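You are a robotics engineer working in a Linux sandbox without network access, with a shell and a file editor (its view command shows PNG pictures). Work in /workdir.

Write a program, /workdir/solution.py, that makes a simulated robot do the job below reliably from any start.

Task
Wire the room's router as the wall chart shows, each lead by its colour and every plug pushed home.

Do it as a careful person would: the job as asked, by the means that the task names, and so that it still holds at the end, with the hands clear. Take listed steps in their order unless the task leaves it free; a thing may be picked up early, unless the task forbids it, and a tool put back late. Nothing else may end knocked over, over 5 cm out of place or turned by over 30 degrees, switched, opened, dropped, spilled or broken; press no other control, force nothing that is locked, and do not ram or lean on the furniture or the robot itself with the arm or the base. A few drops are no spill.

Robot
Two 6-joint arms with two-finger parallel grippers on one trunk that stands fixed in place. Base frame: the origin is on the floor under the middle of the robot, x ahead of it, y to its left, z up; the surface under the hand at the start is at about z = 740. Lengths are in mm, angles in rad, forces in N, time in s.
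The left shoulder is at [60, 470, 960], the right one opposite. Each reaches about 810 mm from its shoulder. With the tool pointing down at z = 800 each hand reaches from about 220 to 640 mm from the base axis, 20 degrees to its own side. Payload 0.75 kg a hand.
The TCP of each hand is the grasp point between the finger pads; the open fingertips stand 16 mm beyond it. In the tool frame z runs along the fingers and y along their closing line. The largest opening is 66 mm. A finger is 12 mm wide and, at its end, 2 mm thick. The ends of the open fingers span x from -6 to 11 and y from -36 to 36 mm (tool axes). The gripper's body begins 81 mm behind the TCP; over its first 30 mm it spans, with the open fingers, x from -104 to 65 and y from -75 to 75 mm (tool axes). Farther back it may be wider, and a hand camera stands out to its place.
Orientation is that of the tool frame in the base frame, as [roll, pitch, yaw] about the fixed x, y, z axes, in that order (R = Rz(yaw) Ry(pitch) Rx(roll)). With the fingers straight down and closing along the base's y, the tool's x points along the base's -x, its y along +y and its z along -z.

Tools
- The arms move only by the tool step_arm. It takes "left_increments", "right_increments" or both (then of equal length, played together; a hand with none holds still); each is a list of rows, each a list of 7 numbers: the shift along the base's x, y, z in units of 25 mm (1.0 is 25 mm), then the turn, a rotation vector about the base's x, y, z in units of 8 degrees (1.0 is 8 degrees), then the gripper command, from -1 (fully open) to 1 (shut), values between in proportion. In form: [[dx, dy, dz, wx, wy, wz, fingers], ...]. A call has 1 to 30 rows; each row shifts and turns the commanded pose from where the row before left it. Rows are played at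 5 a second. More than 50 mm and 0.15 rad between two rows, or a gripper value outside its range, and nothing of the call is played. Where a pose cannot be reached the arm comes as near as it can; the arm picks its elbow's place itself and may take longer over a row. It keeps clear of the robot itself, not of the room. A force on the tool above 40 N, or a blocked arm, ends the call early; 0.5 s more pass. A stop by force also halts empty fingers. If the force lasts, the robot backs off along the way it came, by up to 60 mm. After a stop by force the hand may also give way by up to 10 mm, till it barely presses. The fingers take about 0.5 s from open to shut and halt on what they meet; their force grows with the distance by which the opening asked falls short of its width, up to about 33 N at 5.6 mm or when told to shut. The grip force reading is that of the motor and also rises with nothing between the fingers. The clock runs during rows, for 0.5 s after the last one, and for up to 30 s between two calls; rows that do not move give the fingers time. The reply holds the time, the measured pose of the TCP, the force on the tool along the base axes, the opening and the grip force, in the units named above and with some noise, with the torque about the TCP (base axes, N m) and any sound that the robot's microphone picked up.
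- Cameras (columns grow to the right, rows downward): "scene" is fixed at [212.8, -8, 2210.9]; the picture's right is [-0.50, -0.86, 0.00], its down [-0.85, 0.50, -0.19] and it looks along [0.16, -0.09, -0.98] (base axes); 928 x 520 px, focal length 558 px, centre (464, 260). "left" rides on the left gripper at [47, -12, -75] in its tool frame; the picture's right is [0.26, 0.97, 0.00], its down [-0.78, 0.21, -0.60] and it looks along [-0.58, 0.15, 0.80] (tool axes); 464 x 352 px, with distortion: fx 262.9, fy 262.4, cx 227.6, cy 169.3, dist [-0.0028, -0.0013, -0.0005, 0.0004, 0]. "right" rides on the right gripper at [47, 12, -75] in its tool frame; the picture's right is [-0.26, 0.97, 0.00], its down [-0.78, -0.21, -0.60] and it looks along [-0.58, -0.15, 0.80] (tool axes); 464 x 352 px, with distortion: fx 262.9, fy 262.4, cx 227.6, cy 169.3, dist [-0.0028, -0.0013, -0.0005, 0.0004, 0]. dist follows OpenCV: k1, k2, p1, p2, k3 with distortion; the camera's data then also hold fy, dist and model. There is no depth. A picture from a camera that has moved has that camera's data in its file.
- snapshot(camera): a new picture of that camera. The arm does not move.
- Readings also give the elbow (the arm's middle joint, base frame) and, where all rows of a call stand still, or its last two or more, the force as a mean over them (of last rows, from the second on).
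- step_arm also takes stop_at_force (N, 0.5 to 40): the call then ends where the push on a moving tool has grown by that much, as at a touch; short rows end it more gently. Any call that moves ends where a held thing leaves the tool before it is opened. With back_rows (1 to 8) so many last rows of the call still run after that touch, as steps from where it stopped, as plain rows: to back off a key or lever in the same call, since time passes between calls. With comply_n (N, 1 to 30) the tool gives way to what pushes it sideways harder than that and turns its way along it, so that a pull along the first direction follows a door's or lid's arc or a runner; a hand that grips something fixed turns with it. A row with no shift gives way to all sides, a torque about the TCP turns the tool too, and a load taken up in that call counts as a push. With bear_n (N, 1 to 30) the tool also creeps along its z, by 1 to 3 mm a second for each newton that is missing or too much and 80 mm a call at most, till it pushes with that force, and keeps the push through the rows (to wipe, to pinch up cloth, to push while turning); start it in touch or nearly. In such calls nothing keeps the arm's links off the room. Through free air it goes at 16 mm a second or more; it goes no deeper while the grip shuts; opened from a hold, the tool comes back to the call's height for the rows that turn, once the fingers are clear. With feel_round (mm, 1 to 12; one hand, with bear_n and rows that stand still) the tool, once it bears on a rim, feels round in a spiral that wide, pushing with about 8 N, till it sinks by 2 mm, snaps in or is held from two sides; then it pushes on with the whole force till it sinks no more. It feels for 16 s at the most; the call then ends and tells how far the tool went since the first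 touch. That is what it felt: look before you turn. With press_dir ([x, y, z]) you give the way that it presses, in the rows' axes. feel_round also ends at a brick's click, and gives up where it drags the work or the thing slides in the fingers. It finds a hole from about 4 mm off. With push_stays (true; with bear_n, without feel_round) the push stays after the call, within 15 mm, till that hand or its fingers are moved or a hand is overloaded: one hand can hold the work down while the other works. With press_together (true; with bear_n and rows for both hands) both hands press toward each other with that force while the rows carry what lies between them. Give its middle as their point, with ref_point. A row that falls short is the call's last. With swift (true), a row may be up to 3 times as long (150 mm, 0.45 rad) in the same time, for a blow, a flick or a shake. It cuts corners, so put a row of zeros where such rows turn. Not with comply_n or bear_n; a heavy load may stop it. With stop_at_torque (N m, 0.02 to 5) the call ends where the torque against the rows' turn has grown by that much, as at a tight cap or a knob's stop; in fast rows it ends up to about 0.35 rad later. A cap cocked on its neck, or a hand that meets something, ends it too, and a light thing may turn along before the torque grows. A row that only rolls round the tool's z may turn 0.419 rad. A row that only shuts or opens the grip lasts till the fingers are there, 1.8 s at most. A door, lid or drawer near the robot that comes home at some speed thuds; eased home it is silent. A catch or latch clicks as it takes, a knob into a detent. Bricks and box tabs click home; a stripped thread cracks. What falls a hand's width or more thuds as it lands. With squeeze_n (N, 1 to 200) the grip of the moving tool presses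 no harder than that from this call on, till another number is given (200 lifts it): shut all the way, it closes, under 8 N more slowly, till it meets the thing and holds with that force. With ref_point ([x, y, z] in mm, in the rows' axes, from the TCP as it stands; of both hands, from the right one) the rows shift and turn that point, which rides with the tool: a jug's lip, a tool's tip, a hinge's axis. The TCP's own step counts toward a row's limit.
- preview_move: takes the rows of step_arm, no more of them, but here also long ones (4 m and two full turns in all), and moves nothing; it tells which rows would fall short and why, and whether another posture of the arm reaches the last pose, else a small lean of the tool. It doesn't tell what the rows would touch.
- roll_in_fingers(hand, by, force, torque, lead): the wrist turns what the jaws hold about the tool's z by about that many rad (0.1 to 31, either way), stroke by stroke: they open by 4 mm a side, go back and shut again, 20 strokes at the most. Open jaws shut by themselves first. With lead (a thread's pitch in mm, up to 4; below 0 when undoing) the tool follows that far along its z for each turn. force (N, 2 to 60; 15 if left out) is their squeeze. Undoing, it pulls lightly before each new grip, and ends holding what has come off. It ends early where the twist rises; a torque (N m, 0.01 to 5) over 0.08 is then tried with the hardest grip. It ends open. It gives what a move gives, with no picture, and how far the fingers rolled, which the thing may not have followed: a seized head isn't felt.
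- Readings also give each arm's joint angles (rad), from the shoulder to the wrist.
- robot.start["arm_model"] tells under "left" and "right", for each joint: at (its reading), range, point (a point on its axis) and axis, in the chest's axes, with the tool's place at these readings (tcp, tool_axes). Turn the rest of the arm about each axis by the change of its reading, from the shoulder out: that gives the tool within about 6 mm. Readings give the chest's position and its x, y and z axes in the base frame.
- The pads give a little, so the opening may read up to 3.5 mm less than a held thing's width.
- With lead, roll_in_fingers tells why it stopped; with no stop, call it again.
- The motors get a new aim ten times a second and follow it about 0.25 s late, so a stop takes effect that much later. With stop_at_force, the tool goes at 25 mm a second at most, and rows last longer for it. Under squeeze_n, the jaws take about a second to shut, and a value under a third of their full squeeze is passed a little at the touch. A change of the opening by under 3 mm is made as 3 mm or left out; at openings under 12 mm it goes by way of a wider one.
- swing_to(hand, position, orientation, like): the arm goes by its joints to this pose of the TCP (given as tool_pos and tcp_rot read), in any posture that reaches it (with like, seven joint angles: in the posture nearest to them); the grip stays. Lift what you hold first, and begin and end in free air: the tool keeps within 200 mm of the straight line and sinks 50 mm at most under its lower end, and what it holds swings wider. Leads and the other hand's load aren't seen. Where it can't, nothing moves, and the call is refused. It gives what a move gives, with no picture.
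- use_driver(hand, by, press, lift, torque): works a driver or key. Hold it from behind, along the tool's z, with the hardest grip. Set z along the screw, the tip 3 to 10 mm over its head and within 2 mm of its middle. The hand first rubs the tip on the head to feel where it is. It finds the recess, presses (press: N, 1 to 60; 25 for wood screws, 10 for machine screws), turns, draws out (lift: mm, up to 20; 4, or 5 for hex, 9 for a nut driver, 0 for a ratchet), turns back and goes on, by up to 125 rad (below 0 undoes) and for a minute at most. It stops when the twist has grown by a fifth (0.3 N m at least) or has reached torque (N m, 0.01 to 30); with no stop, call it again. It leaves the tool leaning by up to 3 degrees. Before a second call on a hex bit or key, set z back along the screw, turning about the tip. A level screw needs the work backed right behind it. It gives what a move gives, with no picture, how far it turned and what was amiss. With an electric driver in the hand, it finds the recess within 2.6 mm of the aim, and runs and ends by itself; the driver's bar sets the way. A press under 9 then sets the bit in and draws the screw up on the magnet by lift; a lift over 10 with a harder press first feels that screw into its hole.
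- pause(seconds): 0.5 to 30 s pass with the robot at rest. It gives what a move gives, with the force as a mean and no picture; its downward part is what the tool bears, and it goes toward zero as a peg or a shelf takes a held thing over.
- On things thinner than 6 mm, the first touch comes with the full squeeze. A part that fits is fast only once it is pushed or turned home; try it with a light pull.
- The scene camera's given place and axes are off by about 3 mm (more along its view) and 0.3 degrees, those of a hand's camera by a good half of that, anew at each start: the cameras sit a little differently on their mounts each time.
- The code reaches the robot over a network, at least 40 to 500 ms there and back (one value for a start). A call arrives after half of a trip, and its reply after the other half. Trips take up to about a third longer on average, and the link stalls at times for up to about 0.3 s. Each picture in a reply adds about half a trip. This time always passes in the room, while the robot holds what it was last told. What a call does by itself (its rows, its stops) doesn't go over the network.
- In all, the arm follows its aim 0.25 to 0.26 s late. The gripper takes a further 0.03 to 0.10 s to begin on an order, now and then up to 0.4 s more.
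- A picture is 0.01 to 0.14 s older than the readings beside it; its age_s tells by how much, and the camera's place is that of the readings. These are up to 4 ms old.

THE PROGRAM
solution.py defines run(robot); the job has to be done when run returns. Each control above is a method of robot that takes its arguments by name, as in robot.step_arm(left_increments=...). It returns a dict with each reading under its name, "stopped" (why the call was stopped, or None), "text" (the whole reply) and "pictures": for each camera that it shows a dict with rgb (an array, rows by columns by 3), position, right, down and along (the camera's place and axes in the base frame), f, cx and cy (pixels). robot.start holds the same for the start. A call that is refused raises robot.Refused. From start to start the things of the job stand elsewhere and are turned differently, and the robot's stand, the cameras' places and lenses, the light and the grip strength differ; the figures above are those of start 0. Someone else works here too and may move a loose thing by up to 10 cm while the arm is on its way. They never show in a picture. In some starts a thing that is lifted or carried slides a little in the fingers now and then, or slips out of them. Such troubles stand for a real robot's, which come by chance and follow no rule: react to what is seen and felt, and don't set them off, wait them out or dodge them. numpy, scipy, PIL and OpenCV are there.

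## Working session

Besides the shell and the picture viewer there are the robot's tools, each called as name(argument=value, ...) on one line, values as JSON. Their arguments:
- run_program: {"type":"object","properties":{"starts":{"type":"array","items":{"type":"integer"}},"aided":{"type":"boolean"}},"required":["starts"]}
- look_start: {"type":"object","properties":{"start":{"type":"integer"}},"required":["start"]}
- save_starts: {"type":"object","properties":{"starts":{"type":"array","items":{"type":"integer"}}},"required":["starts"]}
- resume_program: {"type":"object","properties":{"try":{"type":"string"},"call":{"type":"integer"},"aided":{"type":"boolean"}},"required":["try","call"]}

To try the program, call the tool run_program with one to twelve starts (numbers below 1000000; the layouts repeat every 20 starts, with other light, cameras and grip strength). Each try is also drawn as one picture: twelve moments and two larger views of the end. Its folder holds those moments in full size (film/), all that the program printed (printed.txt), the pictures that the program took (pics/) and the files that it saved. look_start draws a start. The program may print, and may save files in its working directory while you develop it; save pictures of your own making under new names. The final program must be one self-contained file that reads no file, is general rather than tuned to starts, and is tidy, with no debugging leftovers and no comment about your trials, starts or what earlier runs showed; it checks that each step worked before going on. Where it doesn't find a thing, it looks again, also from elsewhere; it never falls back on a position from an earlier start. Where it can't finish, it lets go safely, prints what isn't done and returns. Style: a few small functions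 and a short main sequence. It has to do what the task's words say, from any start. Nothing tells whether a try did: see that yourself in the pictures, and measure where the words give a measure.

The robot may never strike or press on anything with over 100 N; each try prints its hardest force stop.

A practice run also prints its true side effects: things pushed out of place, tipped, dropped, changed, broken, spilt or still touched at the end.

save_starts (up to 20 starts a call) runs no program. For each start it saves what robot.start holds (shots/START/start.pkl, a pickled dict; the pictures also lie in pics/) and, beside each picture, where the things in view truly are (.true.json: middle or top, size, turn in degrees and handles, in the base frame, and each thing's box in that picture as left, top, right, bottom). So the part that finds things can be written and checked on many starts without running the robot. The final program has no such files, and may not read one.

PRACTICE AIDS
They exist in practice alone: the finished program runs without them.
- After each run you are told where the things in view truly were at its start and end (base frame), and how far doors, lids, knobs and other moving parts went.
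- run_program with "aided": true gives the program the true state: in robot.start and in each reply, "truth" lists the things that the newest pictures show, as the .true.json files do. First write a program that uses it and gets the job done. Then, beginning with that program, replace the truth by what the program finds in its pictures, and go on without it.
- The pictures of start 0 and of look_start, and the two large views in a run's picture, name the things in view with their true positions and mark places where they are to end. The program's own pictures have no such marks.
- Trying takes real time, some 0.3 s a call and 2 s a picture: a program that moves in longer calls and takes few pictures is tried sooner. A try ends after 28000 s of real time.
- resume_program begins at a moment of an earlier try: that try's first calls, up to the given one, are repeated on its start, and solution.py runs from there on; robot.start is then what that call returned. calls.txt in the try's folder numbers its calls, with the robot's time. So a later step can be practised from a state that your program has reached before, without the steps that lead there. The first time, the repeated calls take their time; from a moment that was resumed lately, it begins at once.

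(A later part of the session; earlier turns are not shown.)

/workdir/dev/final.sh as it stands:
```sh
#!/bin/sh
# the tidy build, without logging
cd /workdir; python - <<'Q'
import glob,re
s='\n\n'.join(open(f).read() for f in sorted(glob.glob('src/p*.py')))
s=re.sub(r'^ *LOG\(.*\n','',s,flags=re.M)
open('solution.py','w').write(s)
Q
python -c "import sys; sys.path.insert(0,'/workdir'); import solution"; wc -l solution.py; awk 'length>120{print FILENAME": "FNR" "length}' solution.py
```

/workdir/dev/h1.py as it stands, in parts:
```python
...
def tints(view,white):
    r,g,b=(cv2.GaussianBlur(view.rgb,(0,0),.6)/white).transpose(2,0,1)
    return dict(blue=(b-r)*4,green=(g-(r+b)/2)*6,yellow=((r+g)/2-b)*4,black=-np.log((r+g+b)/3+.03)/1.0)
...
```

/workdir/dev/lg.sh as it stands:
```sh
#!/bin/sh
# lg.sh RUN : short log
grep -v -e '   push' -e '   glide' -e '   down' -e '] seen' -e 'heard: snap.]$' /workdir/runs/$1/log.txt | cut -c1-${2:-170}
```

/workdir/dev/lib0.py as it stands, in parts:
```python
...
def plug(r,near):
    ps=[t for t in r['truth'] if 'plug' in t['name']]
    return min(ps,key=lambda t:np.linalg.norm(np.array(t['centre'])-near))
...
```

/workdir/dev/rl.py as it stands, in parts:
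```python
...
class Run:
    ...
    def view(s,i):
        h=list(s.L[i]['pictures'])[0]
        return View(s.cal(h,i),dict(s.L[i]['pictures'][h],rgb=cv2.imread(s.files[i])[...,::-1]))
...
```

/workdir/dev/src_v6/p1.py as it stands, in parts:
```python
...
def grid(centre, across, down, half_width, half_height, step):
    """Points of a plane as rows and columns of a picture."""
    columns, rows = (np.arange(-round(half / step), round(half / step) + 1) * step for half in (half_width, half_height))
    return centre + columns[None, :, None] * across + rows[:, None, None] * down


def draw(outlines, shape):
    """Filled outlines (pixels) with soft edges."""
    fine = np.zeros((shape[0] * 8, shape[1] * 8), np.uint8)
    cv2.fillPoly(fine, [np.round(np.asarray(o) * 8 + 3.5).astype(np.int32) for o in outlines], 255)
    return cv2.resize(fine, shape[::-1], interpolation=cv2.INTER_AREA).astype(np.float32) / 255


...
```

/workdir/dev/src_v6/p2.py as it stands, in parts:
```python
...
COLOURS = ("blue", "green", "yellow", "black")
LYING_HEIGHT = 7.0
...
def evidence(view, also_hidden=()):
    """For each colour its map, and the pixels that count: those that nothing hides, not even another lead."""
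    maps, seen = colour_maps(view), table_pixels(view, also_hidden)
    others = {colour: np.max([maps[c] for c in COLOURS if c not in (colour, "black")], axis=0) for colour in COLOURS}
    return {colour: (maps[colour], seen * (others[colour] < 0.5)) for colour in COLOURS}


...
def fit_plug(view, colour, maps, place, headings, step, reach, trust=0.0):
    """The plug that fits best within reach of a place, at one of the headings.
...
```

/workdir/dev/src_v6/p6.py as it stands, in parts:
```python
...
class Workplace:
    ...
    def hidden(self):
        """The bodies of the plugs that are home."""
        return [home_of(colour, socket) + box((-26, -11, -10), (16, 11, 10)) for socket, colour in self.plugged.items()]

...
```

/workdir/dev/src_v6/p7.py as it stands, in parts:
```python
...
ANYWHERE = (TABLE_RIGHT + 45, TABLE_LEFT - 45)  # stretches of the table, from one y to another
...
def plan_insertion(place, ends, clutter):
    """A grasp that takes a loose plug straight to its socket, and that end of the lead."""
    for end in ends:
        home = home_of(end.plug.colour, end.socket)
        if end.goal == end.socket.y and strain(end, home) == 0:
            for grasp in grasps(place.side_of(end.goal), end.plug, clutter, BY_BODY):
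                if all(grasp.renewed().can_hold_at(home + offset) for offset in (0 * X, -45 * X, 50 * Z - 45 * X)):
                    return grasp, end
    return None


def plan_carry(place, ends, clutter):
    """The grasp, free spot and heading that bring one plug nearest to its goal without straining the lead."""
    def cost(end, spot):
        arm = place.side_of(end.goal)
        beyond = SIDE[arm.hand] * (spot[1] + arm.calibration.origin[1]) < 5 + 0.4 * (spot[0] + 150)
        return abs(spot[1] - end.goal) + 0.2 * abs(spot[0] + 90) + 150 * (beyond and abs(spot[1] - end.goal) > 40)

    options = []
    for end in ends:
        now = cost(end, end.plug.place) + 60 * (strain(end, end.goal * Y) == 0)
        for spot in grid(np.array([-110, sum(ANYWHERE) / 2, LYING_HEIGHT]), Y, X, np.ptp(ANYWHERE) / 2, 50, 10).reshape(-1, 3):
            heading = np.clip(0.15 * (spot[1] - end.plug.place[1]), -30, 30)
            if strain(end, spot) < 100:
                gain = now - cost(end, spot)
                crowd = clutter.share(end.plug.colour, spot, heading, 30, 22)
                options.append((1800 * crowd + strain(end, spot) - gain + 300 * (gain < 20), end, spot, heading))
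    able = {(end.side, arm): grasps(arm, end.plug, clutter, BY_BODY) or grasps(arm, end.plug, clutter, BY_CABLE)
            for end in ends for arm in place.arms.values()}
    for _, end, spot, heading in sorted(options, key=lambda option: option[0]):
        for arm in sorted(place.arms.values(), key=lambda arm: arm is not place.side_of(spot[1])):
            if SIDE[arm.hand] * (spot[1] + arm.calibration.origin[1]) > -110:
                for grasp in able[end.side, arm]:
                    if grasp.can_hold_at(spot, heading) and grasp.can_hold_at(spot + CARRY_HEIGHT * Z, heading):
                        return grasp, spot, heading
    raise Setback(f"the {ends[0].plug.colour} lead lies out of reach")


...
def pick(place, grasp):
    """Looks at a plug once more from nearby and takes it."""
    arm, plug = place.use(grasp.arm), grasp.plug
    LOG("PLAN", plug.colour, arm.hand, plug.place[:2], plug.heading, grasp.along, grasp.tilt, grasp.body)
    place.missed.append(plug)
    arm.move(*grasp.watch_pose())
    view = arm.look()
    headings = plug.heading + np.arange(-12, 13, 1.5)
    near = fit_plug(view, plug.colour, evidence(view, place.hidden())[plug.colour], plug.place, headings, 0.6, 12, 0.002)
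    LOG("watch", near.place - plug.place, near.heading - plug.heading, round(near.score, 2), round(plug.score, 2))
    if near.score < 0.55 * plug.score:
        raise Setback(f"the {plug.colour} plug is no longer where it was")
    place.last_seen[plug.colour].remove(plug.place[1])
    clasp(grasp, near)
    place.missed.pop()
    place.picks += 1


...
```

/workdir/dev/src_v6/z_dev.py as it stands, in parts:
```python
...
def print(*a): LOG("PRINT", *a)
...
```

```bash
cd /workdir && sh dev/lg.sh 021_start1000 | grep -n -A60 'PLAN blue' | tail -90 | cut -c1-170; echo; grep -h 'PLAN' runs/02[01]_start*/log.txt | wc -l; python - <<'E'
import glob,re,collections
c=collections.Counter()
for f in sorted(glob.glob('/workdir/runs/0[12][0189]_start*/log.txt')):
    L=open(f).read().split('\n')
    for i,l in enumerate(L):
        if 'PLAN' in l:
            m=re.search(r'\] (-?[\d.]+) (-?\d+) (-?\d+) \[',l)
            nxt=[x for x in L[i+1:i+14] if '   -> ' in x]
            if m and nxt and 'Socket' in nxt[0]:
                c[int(m.group(3))]+=1
                if int(m.group(3))<12: print(f[14:30],l[:100],nxt[0][:90])
print(c)
E
```

```text
39-[263 478] poke (0, -0.3) [ 2.9 -0.3  0.1]
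40-[272 500] seat router NET 15 [-0.3 -0.3  0. ] 0 0.89
41-[277 509] WALK yellow
42-[286 523] PLAN yellow right [ -90.3 -112.5] 16 -3 10 [-2.2  0.  13. ]
43-[288 527] watch [-0.   0.2  0. ] 0.0 0.85 0.89
44-[293 536] took 15.0 [ 0.6 -0.  13.2]
45-[293 536]    ->  Socket(device='router', word='TV', y=-84) [-65. -74.   7.] 28
46-[304 555] held [-1.5 -0.3  0. ] 0.77
47-[307 558] label [ 0.  -0.3 -0.1]
48-[312 565] poke (0, -0.3) [1.8 0.4 0.5]
49-[320 580] seat router TV 15 [-1.1 -0.6  0. ] 0 0.82
50-[324 585] PLAN yellow right [-135.6 -335.2] -46 -3 10 [-2.2  0.  13. ]
51-[326 590] watch [-0.8 -0.7  0. ] -1.5 0.87 0.88
52-[331 598] took 14.8 [-0.4 -0.  12.9]
53-[331 598]    ->  Socket(device='TV receiver', word='TV', y=-360) [ -55. -360.    7.] -30
54-[342 618] held [-0.6 -1.1  0. ] 0.73
55-[345 621] label [ 0.   0.  -0.2]
56-[350 627] poke (0, -0.3) [ 2.1 -0.6  0.3]
57-[358 642] seat TV receiver TV 15 [-0.  -0.3  0. ] 0 0.6
58-[358 642] WALK green
59-[373 667] PLAN green left [-48.4 270.8] -8 -3 20 [-2.4  0.  14.6]
60-[375 670] watch [-0.2 -0.4  0. ] 1.5 0.82 0.9
61-[380 679] took 14.8 [-0.3  0.  13.3]
62-[380 679]    ->  [-140.    97.5    7. ] -26
63-[401 716] PLAN green left [-36.  379.6] 28 -3 20 [-2.4  0.  14.6]
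64-[403 720] watch [-0.8  1.9  0. ] 1.5 0.82 0.86
65-[408 728] took 15.0 [-0.9  0.  14. ]
66-[408 728]    ->  [-100.   137.5    7. ] -30
67-[429 769] PLAN green right [-137.4   97.1] -28 -3 20 [-2.4  0.  14.6]
68-[431 775] watch [-1.4  0.4  0. ] 0.0 0.86 0.91
69-[437 785] took 14.8 [-1.7  0.  11.7]
70-[437 785]    ->  [ -90.  -182.5    7. ] -30
71-[454 815] PLAN green right [-78.1 138.8] 26 -3 20 [-2.4  0.  14.6]
72-[457 824] watch [0.3 0.2 0. ] 0.0 0.85 0.89
73-[462 832] took 14.8 [-2.3  0.  14. ]
74-[462 832]    ->  Socket(device='router', word='AP', y=-28) [-65. -28.   7.] 3
75-[473 852] held [-3.5 -0.4  0. ] 0.78
76-[476 856] label [ 0.  -0.2  0. ]
77-[481 862] poke (0, -0.3) [ 2.2  0.3 -0.1]
78-[490 882] seat router AP 15 [-0.5 -0.3  0. ] 0 0.87
79-[494 887] PLAN green right [ -92.3 -179.9] -24 -3 15 [-2.3  0.  13.8]
80-[496 890] watch [-0.4 -0.   0. ] -1.5 0.89 0.91
81-[501 899] took 14.8 [-1.5 -0.  13.3]
82-[501 899]    ->  Socket(device='access point', word='AP', y=-215) [ -65. -215.    7.] -12
83-[512 917] held [ 0.2 -0.1  0. ] 0.83
84-[515 920] label [ 0.  -0.2 -0.1]
85-[520 927] poke (0, -0.3) [ 2.2 -0.4 -0.1]
86-[528 941] seat access point AP 15 [-1.3 -0.3  0. ] 0 0.85
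87-[528 941] WALK black
88-[528 941] WALK blue
89:[537 954] PLAN blue left [-103.2  168. ] 40 -3 0 [-1.5  0.  11.5]
90-[539 958] watch [-0.6  1.   0. ] 1.5 0.89 0.89
91-[546 972] took 14.8 [-1.9  0.  13.9]
92-[546 972]    ->  Socket(device='data outlet', word='NET', y=345) [-65. 345.   7.] 30
93-[557 993] held [-2.2  0.5  0. ] 0.76
94-[560 996] label [ 0.  -0.7  0.2]
95-[565 1003] poke (0, -0.3) [ 2.   0.4 -0.3]
96-[568 1012] TEXT ['stopped in row 8 (left hand): the force on the tool passed its limit at 40 N (the readings are from after the stop); the commanded pose is now the me
97-[569 1017] pushed 27 [11.5 -0.2 -0.4] [-6.2  0.6  8.7] []
98-[580 1037] held [-2.6 -0.2  0. ] 0.69
99-[583 1040] label [ 0.  -0.5  0.4]
100-[588 1046] poke (0, -0.3) [ 1.1 -0.3 -0. ]
101-[592 1063] pushed 27 [10.5 -1.   0. ] [-12.    4.1   4.8] []
102-[603 1082] held [-1.4  0.7  0. ] 0.71
103-[606 1085] label [ 0.  -0.5  0.1]
104-[611 1092] poke (0, -0.3) [ 2.7 -0.3 -1.2]
105-[615 1106] TEXT ['stopped in row 10 (left hand): the force on the tool passed its limit at 40 N (the readings are from after the stop); the commanded pose is now the 
106-[615 1106] pushed 27 [11.5 -0.2 -0.6] [-2.2  2.6  5.6] []
107-[617 1110] PRINT the blue plug does not find the NET socket of the data outlet
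108-[625 1123] seat data outlet NET 15 [0. 0. 0.] -18 0.0
109:[643 1149] PLAN blue left [-86.9 352.7] 46 -3 20 [-2.4  0.  14.6]
110-[645 1154] watch [-1.   1.1  0. ] 1.5 0.85 0.86
111-[650 1163] took 14.8 [-3.2  0.  13.3]
112-[650 1163]    ->  Socket(device='data outlet', word='NET', y=345) [-65. 345.   7.] 30
113-[661 1182] held [0.9 0.8 0. ] 0.78
114-[664 1185] label None
115-[669 1192] poke (0, -0.3) [ 3.   0.1 -0.6]
116-[673 1208] pushed 27 [11.2  0.2  0.5] [-9.7  3.6  1.3] []
117-[684 1227] held [-2.8  0.6  0. ] 0.75
118-[687 1230] label [0.  0.  0.1]
119-[692 1237] poke (0, -0.3) [ 2.4 -0.7 -0.3]
120-[700 1252] seat data outlet NET 15 [-1.2 -0.3  0. ] 0 0.87
121-[702 1254] seat data outlet NET 15 [-1.3 -0.4  0. ] 0 0.86
122-[706 1263] seat router NET 15 [-0.8  0.1  0. ] 0 0.87
123-[708 1266] seat router AP 15 [-0.7 -0.5  0. ] 0 0.87
124-[710 1270] seat access point AP 15 [-1.4 -0.3  0. ] 0 0.87
125-[712 1272] seat router TV 15 [-1.2 -0.7  0. ] 0 0.8
126-[714 1277] seat TV receiver TV 15 [-0.1 -0.2  0. ] 0 0.58
127-[718 1286] seat power supply DC 15 [ 0.4 -0.9  0. ] 0 0.51
128-[721 1294] seat router DC 15 [0.7 0.2 0. ] 0 0.71

319
020_start23/log. [303 553] PLAN yellow right [-122.5 -267.1] 16 -3 10 [-2.2  0.  13. ] [310 565]    ->  Socket(device='router', word='TV', y=-84) [-65. -84.   7.] 30
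020_start28/log. [301 589] PLAN yellow right [-131.1 -388.1] 8 -3 5 [-1.9  0.  12.3] [309 604]    ->  Socket(device='TV receiver', word='TV', y=-360) [ -65. -360.    7.] 0
020_start28/log. [345 666] PLAN yellow right [-148.9 -269.2] 8 -3 10 [-2.2  0.  13. ] [352 679]    ->  Socket(device='router', word='TV', y=-84) [-65. -84.   7.] 30
020_start34/log. [350 690] PLAN yellow right [-127.  -247.1] 16 -3 10 [-2.2  0.  13. ] [357 704]    ->  Socket(device='router', word='TV', y=-84) [-55. -84.   7.] 30
020_start35/log. [315 560] PLAN yellow right [ -99.9 -403. ] 16 -3 10 [-2.2  0.  13. ] [322 573]    ->  Socket(device='TV receiver', word='TV', y=-360) [ -65. -360.    7.] 0
020_start35/log. [387 669] PLAN yellow right [-135.  -284.9] 4 -3 10 [-2.2  0.  13. ] [395 682]    ->  Socket(device='router', word='TV', y=-84) [-65. -84.   7.] 30
020_start39/log. [264 443] PLAN yellow right [-114.9 -221.7] 30 -3 10 [-2.2  0.  13. ] [272 455]    ->  Socket(device='router', word='TV', y=-84) [-55. -84.   7.] 25
020_start39/log. [538 874] PLAN blue left [-96.3 185.2] 42 -3 10 [-2.2  0.  13. ] [545 885]    ->  Socket(device='data outlet', word='NET', y=345) [-65. 345.   7.] 30
021_start1000/lo [286 523] PLAN yellow right [ -90.3 -112.5] 16 -3 10 [-2.2  0.  13. ] [293 536]    ->  Socket(device='router', word='TV', y=-84) [-65. -74.   7.] 28
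021_start1000/lo [324 585] PLAN yellow right [-135.6 -335.2] -46 -3 10 [-2.2  0.  13. ] [331 598]    ->  Socket(device='TV receiver', word='TV', y=-360) [ -55. -360.    7.] -30
021_start1000/lo [537 954] PLAN blue left [-103.2  168. ] 40 -3 0 [-1.5  0.  11.5] [546 972]    ->  Socket(device='data outlet', word='NET', y=345) [-65. 345.   7.] 30
021_start1003/lo [300 516] PLAN yellow right [-122.8 -266.4] 16 -3 10 [-2.2  0.  13. ] [307 527]    ->  Socket(device='router', word='TV', y=-84) [-55. -84.   7.] 30
021_start1008/lo [294 524] PLAN yellow right [-130.9 -387.8] 8 -3 5 [-1.9  0.  12.3] [302 537]    ->  Socket(device='TV receiver', word='TV', y=-360) [ -65. -360.    7.] 0
021_start1008/lo [338 593] PLAN yellow right [-149.2 -268.8] 8 -3 10 [-2.2  0.  13. ] [346 605]    ->  Socket(device='router', word='TV', y=-84) [-55. -84.   7.] 30
Counter({20: 127, 15: 28, 10: 11, 25: 6, 5: 2, 40: 2, 0: 1})
```

```bash
cd /workdir && cat dev/track.py dev/raw.py; python dev/track.py 021_start1000 556 702 blue | cut -c1-200; grep -E '^\[(56[5-9]|58[89]|59[0-2]|61[1-5]|669|67[0-3]|69[2-7]) ' runs/021_start1000/log.txt | cut -c1-150
```

```text
import sys,pickle; sys.path.insert(0,'dev')
import numpy as np
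np.set_printoptions(precision=1,suppress=True,linewidth=200)
L=pickle.load(open(f'runs/{sys.argv[1]}/log.pkl','rb')); a,b=map(int,sys.argv[2:4]); key=sys.argv[4]
last=None
for i,r in enumerate(L):
    if not a<=i<b: continue
    P=[t for t in r.get('truth',[]) if 'plug' in t['name'] and key in t['name']]
    s=' | '.join(f"{np.array(t['centre'])} t{t['tilt']:.0f} h{t['yaw']+90:.0f}" for t in P)
    h='left' if 'left_increments' in r['call'][1] else 'right'
    if s!=last: print(i+1,r['call'][0][:4],h[0],s, r.get(h+'_width'), r.get(h+'_ft_force'))
    last=s
import sys,pickle; sys.path.insert(0,'dev')
from sol import *
np.set_printoptions(precision=1,suppress=True,linewidth=220)
L=pickle.load(open(f'runs/{sys.argv[1]}/log.pkl','rb')); a,b=map(int,sys.argv[2:4])
for i,r in enumerate(L):
    if not a<=i+1<=b or r['call'][0]!='step_arm': continue
    h='left' if 'left_increments' in r['call'][1] else 'right'
    rows=np.array(r['call'][1][h+'_increments']); s=rows.sum(0)
    print(i+1,h[0],len(rows),'cmd',s[:3]*25,s[3:6]*8,'pos',np.array(r[h+'_tool_pos']),'q',np.degrees(r[h+'_joint angles'])[[0,1,2,3,4,5,6]],'F',r[h+'_ft_force'],'T',r[h+'_ft_torque'],r[h+'_width'])
557 snap r [439. 181. 774.] t90 h0 | [511. -81. 768.] t90 h0 None None
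558 step l [464. 179. 771.] t90 h0 | [511. -81. 768.] t90 h0 14.8 [-5.1, 3.5, 0.8]
559 step l [478. 180. 769.] t90 h0 | [511. -81. 768.] t90 h0 14.8 [-4.4, 4.3, 0.9]
561 step l [483. 179. 766.] t90 h0 | [511. -81. 768.] t90 h0 14.8 [-6.4, 3.8, 0.9]
562 step l [487. 181. 768.] t90 h0 | [511. -81. 768.] t90 h0 14.8 [-5.2, 3.6, 1.3]
563 step l [491. 180. 769.] t90 h0 | [511. -81. 768.] t90 h0 14.8 [-5.9, 2.9, 1.2]
564 step l [496. 180. 769.] t90 h0 | [511. -81. 768.] t90 h0 14.8 [-6.7, 4.3, 1.1]
565 step l [500. 180. 768.] t90 h0 | [511. -81. 768.] t90 h0 14.8 [-6.8, 3.5, 0.9]
566 step l [506. 180. 768.] t91 h0 | [511. -81. 768.] t90 h0 14.8 [-1.9, -0.2, 0.0]
567 step l [509. 180. 768.] t91 h0 | [511. -81. 768.] t90 h0 14.8 [-0.6, -1.8, 4.6]
568 step l [509. 180. 768.] t90 h0 | [511. -81. 768.] t90 h0 14.8 [-3.5, 2.5, 5.5]
571 step l [476. 181. 765.] t90 h0 | [511. -81. 768.] t90 h0 14.8 [7.3, -4.4, -3.0]
572 step l [455. 178. 774.] t91 h30 | [511. -81. 768.] t90 h0 14.8 [5.7, -3.9, -3.5]
573 step l [455. 180. 759.] t90 h29 | [511. -81. 768.] t90 h0 14.8 [0.4, -0.8, 1.8]
574 step l [459. 182. 750.] t90 h30 | [511. -81. 768.] t90 h0 14.8 [-4.2, 3.1, 1.7]
575 step l [459. 181. 747.] t90 h37 | [511. -81. 768.] t90 h0 19.9 [-0.6, 1.3, 0.7]
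576 step l [459. 181. 747.] t90 h38 | [511. -81. 768.] t90 h0 19.9 [1.2, -0.9, 2.0]
577 step l [458. 182. 747.] t90 h32 | [511. -81. 768.] t90 h0 15.0 [0.7, 0.4, 5.1]
578 step l [457. 180. 769.] t90 h32 | [511. -81. 768.] t90 h0 15.0 [-0.3, -0.6, -4.3]
579 step l [436. 179. 775.] t90 h1 | [511. -81. 768.] t90 h0 15.0 [6.0, -5.3, -1.7]
581 step l [464. 181. 772.] t90 h1 | [511. -81. 768.] t90 h0 15.0 [-5.0, 4.9, 1.6]
582 step l [477. 182. 770.] t90 h1 | [511. -81. 768.] t90 h0 15.0 [-5.7, 3.7, 1.4]
584 step l [484. 182. 768.] t90 h1 | [511. -81. 768.] t90 h0 15.0 [-5.3, 4.5, 1.1]
585 step l [488. 181. 768.] t90 h1 | [511. -81. 768.] t90 h0 15.0 [-4.4, 4.0, 1.9]
586 step l [491. 182. 769.] t90 h1 | [511. -81. 768.] t90 h0 15.0 [-5.2, 3.1, 1.8]
587 step l [494. 180. 768.] t90 h1 | [511. -81. 768.] t90 h0 15.0 [-6.3, 3.7, 1.0]
588 step l [499. 181. 768.] t90 h1 | [511. -81. 768.] t90 h0 15.0 [-7.0, 3.2, 0.8]
589 step l [503. 180. 768.] t90 h0 | [511. -81. 768.] t90 h0 14.8 [-5.1, 1.0, 0.5]
590 step l [507. 180. 768.] t90 h0 | [511. -81. 768.] t90 h0 14.8 [-2.8, -0.2, 1.7]
591 step l [508. 180. 768.] t89 h0 | [511. -81. 768.] t90 h0 14.8 [-10.4, 3.1, 3.8]
593 step l [508. 180. 769.] t89 h0 | [511. -81. 768.] t90 h0 14.8 [-1.9, 1.2, -1.7]
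594 step l [477. 183. 767.] t89 h0 | [511. -81. 768.] t90 h0 14.8 [6.8, -4.5, -3.8]
595 step l [454. 178. 776.] t90 h30 | [511. -81. 768.] t90 h0 14.8 [5.4, -4.2, -2.3]
596 step l [458. 178. 763.] t89 h30 | [511. -81. 768.] t90 h0 14.8 [-3.8, 3.9, 2.6]
597 step l [460. 180. 753.] t89 h30 | [511. -81. 768.] t90 h0 14.8 [-5.3, 3.8, 1.9]
598 step l [461. 179. 747.] t90 h38 | [511. -81. 768.] t90 h0 19.9 [-2.9, 2.0, 2.5]
599 step l [459. 182. 747.] t90 h41 | [511. -81. 768.] t90 h0 19.9 [1.5, -1.2, 2.0]
600 step l [459. 182. 747.] t91 h31 | [511. -81. 768.] t90 h0 15.0 [-1.2, 0.5, 5.4]
601 step l [459. 181. 772.] t91 h31 | [511. -81. 768.] t90 h0 15.0 [-0.8, -0.3, -3.6]
602 step l [437. 179. 775.] t91 h1 | [511. -81. 768.] t90 h0 15.0 [3.6, -2.5, -3.0]
604 step l [466. 181. 772.] t91 h1 | [511. -81. 768.] t90 h0 15.0 [-5.9, 3.3, 0.5]
605 step l [479. 180. 771.] t91 h1 | [511. -81. 768.] t90 h0 15.0 [-5.0, 3.9, 0.3]
607 step l [485. 179. 768.] t92 h1 | [511. -81. 768.] t90 h0 14.8 [-5.1, 2.8, 1.3]
608 step l [488. 180. 768.] t91 h1 | [511. -81. 768.] t90 h0 14.8 [-5.5, 4.2, 0.2]
609 step l [491. 181. 769.] t91 h1 | [511. -81. 768.] t90 h0 14.8 [-5.7, 3.9, 0.1]
610 step l [495. 181. 768.] t91 h1 | [511. -81. 768.] t90 h0 14.8 [-6.4, 4.9, -1.0]
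611 step l [500. 180. 767.] t91 h1 | [511. -81. 768.] t90 h0 14.8 [-7.4, 4.4, 1.4]
612 step l [506. 180. 767.] t92 h0 | [511. -81. 768.] t90 h0 14.8 [0.9, -2.2, 2.7]
613 step l [509. 180. 767.] t92 h0 | [511. -81. 768.] t90 h0 14.8 [-4.5, 0.5, 1.8]
614 step l [509. 180. 768.] t91 h0 | [511. -81. 768.] t90 h0 14.8 [-11.6, 5.6, 3.5]
617 step l [475. 181. 765.] t90 h-1 | [511. -81. 768.] t90 h0 14.8 [6.6, -4.5, -2.2]
618 step l [476. 181. 764.] t90 h-1 | [511. -81. 768.] t90 h0 14.8 [2.9, -2.4, -2.1]
619 step l [441. 181. 767.] t91 h0 | [511. -81. 768.] t90 h0 14.8 [6.0, -4.3, -2.3]
620 step l [439. 182. 755.] t91 h0 | [511. -81. 768.] t90 h0 14.8 [-0.9, -0.4, 2.1]
621 step l [441. 186. 747.] t90 h43 | [511. -81. 768.] t90 h0 27.9 [-0.3, -0.5, 1.2]
622 step l [439. 189. 747.] t90 h47 | [511. -81. 768.] t90 h0 27.9 [1.0, 0.4, -3.9]
651 step l [431. 190. 815.] t90 h47 | [511. -81. 768.] t90 h0 14.8 [5.2, -3.4, -3.2]
652 step l [461. 180. 818.] t90 h30 | [511. -81. 768.] t90 h0 14.8 [-3.9, 3.4, 1.6]
653 step l [453. 179. 775.] t90 h30 | [511. -81. 768.] t90 h0 14.8 [1.0, -0.2, 1.9]
654 step l [457. 178. 761.] t90 h30 | [511. -81. 768.] t90 h0 14.8 [-3.3, 4.2, 1.7]
655 step l [459. 180. 753.] t90 h30 | [511. -81. 768.] t90 h0 14.8 [-0.1, -0.5, 2.3]
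656 step l [458. 181. 747.] t90 h39 | [511. -81. 768.] t90 h0 19.9 [0.7, -0.9, 2.3]
657 step l [458. 181. 747.] t90 h41 | [511. -81. 768.] t90 h0 19.9 [-3.0, 3.2, 2.6]
658 step l [461. 180. 748.] t92 h31 | [511. -81. 768.] t90 h0 14.8 [-3.4, 3.9, 1.9]
659 step l [463. 179. 776.] t92 h31 | [511. -81. 768.] t90 h0 14.8 [-0.4, 0.7, -4.1]
660 step l [441. 178. 778.] t92 h1 | [511. -81. 768.] t90 h0 14.8 [4.3, -4.6, -3.1]
662 step l [464. 179. 772.] t92 h1 | [511. -81. 768.] t90 h0 14.8 [-4.3, 3.3, 1.1]
663 step l [476. 181. 771.] t92 h1 | [511. -81. 768.] t90 h0 14.8 [-3.1, 4.1, 1.6]
665 step l [481. 181. 770.] t92 h1 | [511. -81. 768.] t90 h0 14.8 [-4.7, 4.1, 1.6]
666 step l [485. 180. 770.] t92 h1 | [511. -81. 768.] t90 h0 14.8 [-4.8, 3.4, 0.5]
667 step l [490. 181. 769.] t92 h1 | [511. -81. 768.] t90 h0 14.8 [-4.3, 3.5, 1.1]
668 step l [495. 181. 770.] t92 h1 | [511. -81. 768.] t90 h0 14.8 [-4.7, 3.0, 1.8]
669 step l [499. 181. 769.] t92 h1 | [511. -81. 768.] t90 h0 14.8 [-4.9, 3.8, 0.9]
670 step l [500. 180. 769.] t92 h0 | [511. -81. 768.] t90 h0 14.8 [-6.9, 1.7, -1.2]
671 step l [505. 180. 769.] t87 h-1 | [511. -81. 768.] t90 h0 14.8 [-0.9, -0.9, -1.3]
672 step l [506. 180. 769.] t86 h0 | [511. -81. 768.] t90 h0 14.8 [-8.3, 2.3, 3.5]
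673 step l [507. 180. 769.] t87 h0 | [511. -81. 768.] t90 h0 14.8 [-9.7, 3.6, 1.3]
675 step l [476. 182. 768.] t85 h0 | [511. -81. 768.] t90 h0 14.8 [4.2, -4.8, -2.5]
676 step l [453. 176. 775.] t86 h29 | [511. -81. 768.] t90 h0 14.8 [-4.1, 3.9, 1.5]
677 step l [454. 177. 761.] t85 h29 | [511. -81. 768.] t90 h0 14.8 [-4.4, 3.0, 1.7]
678 step l [460. 178. 753.] t85 h29 | [511. -81. 768.] t90 h0 14.8 [-2.6, 2.4, 1.2]
679 step l [461. 177. 747.] t90 h38 | [511. -81. 768.] t90 h0 19.9 [1.6, 0.1, 1.0]
680 step l [458. 181. 747.] t90 h41 | [511. -81. 768.] t90 h0 19.9 [0.6, -0.9, 1.5]
681 step l [459. 181. 747.] t90 h30 | [511. -81. 768.] t90 h0 14.8 [-0.6, -0.8, 6.0]
682 step l [460. 180. 772.] t90 h30 | [511. -81. 768.] t90 h0 14.8 [-0.1, -0.1, -4.1]
683 step l [437. 180. 775.] t90 h0 | [511. -81. 768.] t90 h0 14.8 [3.9, -4.2, -3.1]
685 step l [467. 180. 773.] t91 h0 | [511. -81. 768.] t90 h0 14.8 [-4.2, 4.2, 0.8]
686 step l [477. 181. 769.] t90 h1 | [511. -81. 768.] t90 h0 14.8 [-3.8, 3.3, 0.9]
688 step l [484. 181. 767.] t90 h0 | [511. -81. 768.] t90 h0 14.8 [-3.7, 2.6, 1.8]
689 step l [488. 180. 768.] t91 h0 | [511. -81. 768.] t90 h0 14.8 [-5.3, 3.6, 1.1]
690 step l [492. 179. 769.] t91 h0 | [511. -81. 768.] t90 h0 14.8 [-3.9, 4.0, 0.9]
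691 step l [496. 180. 768.] t91 h0 | [511. -81. 768.] t90 h0 14.8 [-5.9, 4.1, 1.0]
692 step l [501. 180. 768.] t90 h0 | [511. -81. 768.] t90 h0 14.8 [-6.8, 4.1, 2.6]
693 step l [506. 180. 768.] t91 h0 | [511. -81. 768.] t90 h0 14.8 [-1.4, -0.3, -0.7]
694 step l [511. 180. 768.] t91 h0 | [511. -81. 768.] t90 h0 14.8 [-0.4, -1.6, 2.0]
[565 1003]    glide [-1.1  0.3 -0.4] [-6.8  3.5  0.9]
[565 1003] poke (0, -0.3) [ 2.   0.4 -0.3]
[566 1006]    push 14 [ 7.6 -0.  -0.4] [-1.9 -0.2  0. ]
[567 1010]    push 21 [11.6 -0.1 -0.2] [-0.6 -1.8  4.6]
[568 1012] TEXT ['stopped in row 8 (left hand): the force on the tool passed its limit at 40 N (the readings are from after the stop); the commanded p
[568 1012]    push 24 [11.2 -0.3 -0.4] [-3.5  2.5  5.5]
[569 1017]    push 27 [11.5 -0.2 -0.4] [-6.2  0.6  8.7]
[569 1017] pushed 27 [11.5 -0.2 -0.4] [-6.2  0.6  8.7] []
[588 1046]    glide [-1.9 -0.3  0.1] [-7.   3.2  0.8]
[588 1046] poke (0, -0.3) [ 1.1 -0.3 -0. ]
[589 1050]    push 14 [ 4.6 -0.9  0.3] [-5.1  1.   0.5]
[590 1054]    push 21 [ 9.2 -1.2 -0.1] [-2.8 -0.2  1.7]
[591 1058]    push 24 [10.5 -1.   0. ] [-10.4   3.1   3.8]
[592 1063]    push 27 [10.5 -1.   0. ] [-12.    4.1   4.8]
[592 1063] pushed 27 [10.5 -1.   0. ] [-12.    4.1   4.8] []
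[611 1092]    glide [-0.3 -0.3 -1.1] [-7.4  4.4  1.4]
[611 1092] poke (0, -0.3) [ 2.7 -0.3 -1.2]
[612 1095]    push 14 [ 8.  -0.4 -0.7] [ 0.9 -2.2  2.7]
[613 1100]    push 21 [11.7 -0.1 -0.6] [-4.5  0.5  1.8]
[614 1104]    push 24 [11.5 -0.  -0.7] [-11.6   5.6   3.5]
[615 1106] TEXT ['stopped in row 10 (left hand): the force on the tool passed its limit at 40 N (the readings are from after the stop); the commanded 
[615 1106]    push 27 [11.5 -0.2 -0.6] [-2.2  2.6  5.6]
[615 1106] pushed 27 [11.5 -0.2 -0.6] [-2.2  2.6  5.6] []
[669 1192]    glide [ 0.   0.2 -0.5] [-4.9  3.8  0.9]
[669 1192] poke (0, -0.3) [ 3.   0.1 -0.6]
[670 1195]    push 14 [ 3.8  0.4 -1. ] [-6.9  1.7 -1.2]
[671 1199]    push 21 [8.8 0.5 0.9] [-0.9 -0.9 -1.3]
[672 1203]    push 24 [10.5  0.3  0.4] [-8.3  2.3  3.5]
[673 1208]    push 27 [11.2  0.2  0.5] [-9.7  3.6  1.3]
[673 1208] pushed 27 [11.2  0.2  0.5] [-9.7  3.6  1.3] []
[692 1237]    glide [-0.6 -0.8 -0.2] [-6.8  4.1  2.6]
[692 1237] poke (0, -0.3) [ 2.4 -0.7 -0.3]
[693 1240]    push 14 [ 7.1 -0.1 -0.4] [-1.4 -0.3 -0.7]
[694 1244] TEXT ['heard: snap']
[694 1244]    push 21 [13.  -0.1 -0.3] [-0.4 -1.6  2. ]
[694 1244] pushed 21 [13.  -0.1 -0.3] [-0.4 -1.6  2. ] ['heard: snap']
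```

```bash
cd /workdir && grep -h -c 'pushed' runs/02[01]_start*/log.txt | paste -sd+ | bc; grep 'pushed' runs/019_start*/log.txt runs/02[01]_start*/log.txt | grep -v snap | cut -c6-140; echo; grep -h 'pushed' runs/019_start*/log.txt runs/02[01]_start*/log.txt | grep snap | awk '{print $4}' | sort | uniq -c
```

```text
019_start21/log.txt:[182 347] pushed 27 [28.4 -0.1  0. ] [-5.6  1.   3.2] []
019_start21/log.txt:[464 860] pushed 14 [ 1.   1.5 -1.5] [-7.8 -1.   4.3] []
019_start21/log.txt:[694 1276] pushed 14 [ 0.6 -0.5 -2.6] [-6.1 -0.1  2.3] []
019_start22/log.txt:[410 675] pushed 14 [ 0.2  1.6 -2.4] [-10.   -3.4   3.8] []
019_start22/log.txt:[423 691] pushed 14 [-0.1  2.  -1.1] [-8.1 -2.2  1.4] []
019_start22/log.txt:[436 708] pushed 14 [-0.3  1.6 -3. ] [-4.6 -2.  -0.6] []
019_start22/log.txt:[456 734] pushed 14 [-0.   2.  -3.2] [-1.3  1.2  0.4] []
019_start22/log.txt:[469 751] pushed 14 [ 0.1  0.7 -0.7] [-6.5 -1.8  0. ] []
019_start22/log.txt:[482 767] pushed 14 [ 0.2  1.5 -1.1] [-9.1 -4.4  2.2] []
019_start22/log.txt:[495 783] pushed 14 [ 0.1  2.  -2.3] [-6.2 -2.   0.8] []
019_start26/log.txt:[178 329] pushed 27 [30.  -0.4  0.2] [-8.8  3.2  4.8] []
019_start26/log.txt:[385 691] pushed 14 [ 1.   0.2 -2.5] [-8.4 -2.1  3.2] []
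019_start29/log.txt:[173 305] pushed 27 [25.5 -0.6 -0.3] [-7.6  1.6  4.3] []
019_start31/log.txt:[593 979] pushed 27 [28.9 -0.6 -0.1] [ 5.2 -5.2  2.7] []
019_start33/log.txt:[581 1046] pushed 14 [ 1.   2.3 -2.4] [-3.8  1.4  1.6] []
019_start33/log.txt:[594 1065] pushed 14 [ 1.   1.1 -0. ] [-6.  -0.4  3.1] []
019_start33/log.txt:[607 1084] pushed 14 [ 0.7  2.4 -1.4] [-2.   2.9  1.1] []
019_start33/log.txt:[672 1202] pushed 14 [ 0.5 -0.7 -2.2] [-7.2  1.   2.4] []
019_start33/log.txt:[685 1220] pushed 14 [ 1.  -1.5 -1. ] [-9.1  2.4  3.3] []
019_start33/log.txt:[699 1241] pushed 21 [ 1.9 -1.  -1.7] [-12.7   2.9   3.8] []
019_start34/log.txt:[181 366] pushed 27 [30.  -0.8 -0.1] [-8.1  2.4  4.9] []
019_start34/log.txt:[640 1237] pushed 27 [13.1 -0.3 -1.1] [-3.3 -3.9  1.7] []
019_start34/log.txt:[773 1493] pushed 27 [11.6  0.4 -1.5] [-8.9  2.3  5. ] []
019_start34/log.txt:[805 1555] pushed 27 [27.5 -0.8 -0.6] [-11.3   3.4   6.5] []
019_start34/log.txt:[822 1598] pushed 27 [27.6 -1.1 -1. ] [ 3.8 -4.9  4.4] []
019_start34/log.txt:[839 1642] pushed 27 [27.9  0.4 -0.9] [-2.4 -2.8  5.5] []
020_start22/log.txt:[374 624] pushed 14 [ 0.2  2.9 -1.7] [-2.4  2.   2.5] []
020_start22/log.txt:[647 1069] pushed 27 [27.2 -0.8 -0.5] [-9.9  4.5  9.9] []
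020_start23/log.txt:[332 603] pushed 14 [-0.2  2.2 -1.9] [-6.2  0.4  2. ] []
020_start25/log.txt:[190 374] pushed 27 [26.  -0.7 -1. ] [ 2.7 -4.9  3.8] []
020_start25/log.txt:[644 1200] pushed 27 [26.7 -0.2 -0.6] [-8.4  1.2  6.7] []
020_start25/log.txt:[659 1234] pushed 27 [25.1 -0.8 -0.5] [ 3.7 -6.3  3.4] []
020_start28/log.txt:[502 977] pushed 14 [ 0.6  1.7 -1.8] [-7.2 -4.1 -0.2] []
020_start30/log.txt:[166 286] pushed 27 [25.3 -0.6 -0.4] [ 5.6 -7.6  3.4] []
020_start30/log.txt:[285 495] pushed 27 [ 9.5 -0.9 -1.3] [-0.1 -0.4  4. ] []
020_start30/log.txt:[301 525] pushed 27 [ 7.1 -0.5 -0.3] [ 2.5 -3.5  4.2] []
020_start30/log.txt:[314 542] pushed 14 [ 7.2  0.3 -2.5] [-0.2 -3.  -1. ] []
020_start30/log.txt:[560 949] pushed 27 [10.4 -0.1 -0.8] [3.7 5.6 4.6] []
020_start30/log.txt:[573 966] pushed 14 [ 1.4  0.5 -0.2] [-9.5 -6.2  4. ] []
020_start30/log.txt:[707 1188] pushed 27 [25.3 -0.9 -0.1] [ 5.3 -6.5  3.1] []
020_start32/log.txt:[132 250] pushed 27 [28.9 -0.7  0.1] [-7.3 -0.2  5.5] []
020_start34/log.txt:[178 360] pushed 27 [29.9 -0.9 -0. ] [-5.7  0.   5.6] []
020_start34/log.txt:[317 632] pushed 14 [ 0.4 -3.2 -2. ] [-10.6   7.1   0.5] []
020_start35/log.txt:[134 247] pushed 27 [27.1 -0.8  0.1] [-8.7  4.1  5.9] []
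020_start35/log.txt:[342 603] pushed 14 [ 1.  1. -2.] [-10.4   0.3   4.6] []
020_start35/log.txt:[358 628] pushed 27 [ 9.5 -0.4  0. ] [-8.2 -0.7 11.7] []
020_start35/log.txt:[663 1152] pushed 27 [29.  -0.7 -0.6] [-12.7   7.2   5.6] []
020_start39/log.txt:[231 388] pushed 14 [ 1.4  1.5 -1.7] [-7.8 -3.5  1.8] []
020_start39/log.txt:[507 831] pushed 14 [ 0.7  1.4 -2.2] [-10.1  -0.3   4.1] []
021_start1000/log.txt:[569 1017] pushed 27 [11.5 -0.2 -0.4] [-6.2  0.6  8.7] []
021_start1000/log.txt:[592 1063] pushed 27 [10.5 -1.   0. ] [-12.    4.1   4.8] []
021_start1000/log.txt:[615 1106] pushed 27 [11.5 -0.2 -0.6] [-2.2  2.6  5.6] []
021_start1000/log.txt:[673 1208] pushed 27 [11.2  0.2  0.5] [-9.7  3.6  1.3] []
021_start1003/log.txt:[367 620] pushed 14 [ 0.6  1.  -2.6] [-8.5  0.6  4.9] []
021_start1004/log.txt:[460 917] pushed 27 [ 8.4 -0.6 -1. ] [-5.4  7.9  1. ] []
021_start1006/log.txt:[324 555] pushed 14 [ 1.3  0.8 -2.2] [-8.2  2.6  3.1] []
021_start1006/log.txt:[386 647] pushed 14 [ 0.   1.4 -1.8] [-7.6 -1.6  2.5] []
021_start1006/log.txt:[442 731] pushed 14 [ 0.4  0.5 -1. ] [-8.6 -5.6  3. ] []
021_start1006/log.txt:[581 965] pushed 14 [-0.3 -1.4 -2.4] [-4.2  0.   2. ] []
021_start1006/log.txt:[594 982] pushed 14 [ 1.7 -0.7 -3.2] [-2.7 -2.2  1.6] []
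021_start1008/log.txt:[366 639] pushed 14 [ 1.   1.4 -1.9] [-6.6 -1.1  2.7] []
021_start1009/log.txt:[392 671] pushed 14 [ 0.4  1.3 -2.6] [-8.1  1.6  4.6] []
021_start1009/log.txt:[538 927] pushed 14 [ 0.5  3.1 -3.6] [-7.9 -2.2  2.2] []

    133 21
     97 24
     11 27bash: bc: command not found
```

```bash
cd /workdir && python - <<'E'
import re
def sub(f,a,b):
    s=open(f).read(); assert s.count(a)==1,(f,a,s.count(a)); open(f,'w').write(s.replace(a,b))
sub('src/p7.py',"for offset in (0 * X, -45 * X, 50 * Z - 45 * X)):","for offset in (3 * X, -45 * X, 50 * Z - 45 * X)):")
E
sh dev/final.sh; awk 'length>120{print FNR": "$0}' solution.py; python -m pyflakes solution.py 2>&1 | head; python - <<'E'
import re,collections
s=open('/workdir/solution.py').read()
names=set(re.findall(r'^(?:def|class) (\w+)',s,flags=re.M))|set(re.findall(r'^    def (\w+)',s,flags=re.M))|set(re.findall(r'\b([A-Z_]{3,})\b',s))|set(re.findall(r'self\.(\w+)',s))
print([n for n in names if len(re.findall(r'\b'+n+r'\b',s))<2])
E
```

```text
1254 solution.py
solution.py: 208 121
solution.py: 381 121
solution.py: 398 122
solution.py: 410 121
solution.py: 795 122
solution.py: 879 121
solution.py: 978 127
solution.py: 1073 121
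208:     columns, rows = (np.arange(-round(half / step), round(half / step) + 1) * step for half in (half_width, half_height))
381:     red, green, blue = np.log(cv2.GaussianBlur(view.rgb, (0, 0), 0.6) / view.calibration.white + 0.05).transpose(2, 0, 1)
398:     return np.dstack([cv2.Sobel(smooth, cv2.CV_32F, 1, 0, scale=0.125), cv2.Sobel(smooth, cv2.CV_32F, 0, 1, scale=0.125)])
410:             layers.append(draw([cv2.convexHull((half - flat[:, 1::-1] / step).astype(np.float32))], (2 * half + 1,) * 2))
795:         colours = [max(COLOURS, key=lambda c: tints[c][row, column]) for column in find_peaks(line, 0.35, distance=12)[0]]
879:                     tint = np.clip(cv2.morphologyEx(tint * visible, cv2.MORPH_TOPHAT, np.ones((11, 11))) * 3 - 1.2, 0, 1)
978:         for spot in grid(np.array([-110, sum(ANYWHERE) / 2, LYING_HEIGHT]), Y, X, np.ptp(ANYWHERE) / 2, 50, 10).reshape(-1, 3):
1073:     near = fit_plug(view, plug.colour, evidence(view, place.hidden())[plug.colour], plug.place, headings, 0.6, 12, 0.002)
python3.13: No module named pyflakes
['INTER_AREA', 'TM_CCORR', 'XYX']
```

```bash
cd /workdir && python - <<'E'
def sub(f,a,b):
    s=open(f).read(); assert s.count(a)==1,(f,a,s.count(a)); open(f,'w').write(s.replace(a,b))
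sub('src/p1.py',"""    columns, rows = (np.arange(-round(half / step), round(half / step) + 1) * step for half in (half_width, half_height))
""","""    columns, rows = (step * np.arange(-n, n + 1) for n in (round(half_width / step), round(half_height / step)))
""")
sub('src/p2.py',"""    red, green, blue = np.log(cv2.GaussianBlur(view.rgb, (0, 0), 0.6) / view.calibration.white + 0.05).transpose(2, 0, 1)
""","""    balanced = cv2.GaussianBlur(view.rgb, (0, 0), 0.6) / view.calibration.white
    red, green, blue = np.log(balanced + 0.05).transpose(2, 0, 1)
""")
sub('src/p2.py',"""    return np.dstack([cv2.Sobel(smooth, cv2.CV_32F, 1, 0, scale=0.125), cv2.Sobel(smooth, cv2.CV_32F, 0, 1, scale=0.125)])
""","""    return np.dstack([cv2.Sobel(smooth, cv2.CV_32F, *order, scale=0.125) for order in ((1, 0), (0, 1))])
""")
sub('src/p2.py',"""            layers.append(draw([cv2.convexHull((half - flat[:, 1::-1] / step).astype(np.float32))], (2 * half + 1,) * 2))
""","""            outline = cv2.convexHull((half - flat[:, 1::-1] / step).astype(np.float32))
            layers.append(draw([outline], (2 * half + 1,) * 2))
""")
sub('src/p6.py',"""        colours = [max(COLOURS, key=lambda c: tints[c][row, column]) for column in find_peaks(line, 0.35, distance=12)[0]]
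""","""        columns, _ = find_peaks(line, 0.35, distance=12)
        colours = [max(COLOURS, key=lambda c: tints[c][row, column]) for column in columns]
""")
sub('src/p6.py',"""                    tint = np.clip(cv2.morphologyEx(tint * visible, cv2.MORPH_TOPHAT, np.ones((11, 11))) * 3 - 1.2, 0, 1)
""","""                    narrow = cv2.morphologyEx(tint * visible, cv2.MORPH_TOPHAT, np.ones((11, 11)))
                    tint = np.clip(narrow * 3 - 1.2, 0, 1)
""")
sub('src/p7.py',"""    options = []
    for end in ends:
        now =""","""    spots = grid(np.array([-110, sum(ANYWHERE) / 2, LYING_HEIGHT]), Y, X, np.ptp(ANYWHERE) / 2, 50, 10).reshape(-1, 3)
    options = []
    for end in ends:
        now =""")
sub('src/p7.py',"""        for spot in grid(np.array([-110, sum(ANYWHERE) / 2, LYING_HEIGHT]), Y, X, np.ptp(ANYWHERE) / 2, 50, 10).reshape(-1, 3):
""","""        for spot in spots:
""")
sub('src/p7.py',"""    headings = plug.heading + np.arange(-12, 13, 1.5)
    near = fit_plug(view, plug.colour, evidence(view, place.hidden())[plug.colour], plug.place, headings, 0.6, 12, 0.002)
""","""    maps = evidence(view, place.hidden())[plug.colour]
    near = fit_plug(view, plug.colour, maps, plug.place, plug.heading + np.arange(-12, 13, 1.5), 0.6, 12, 0.002)
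""")
E
sh dev/final.sh; sh dev/build.sh
```

```text
1259 solution.py
```

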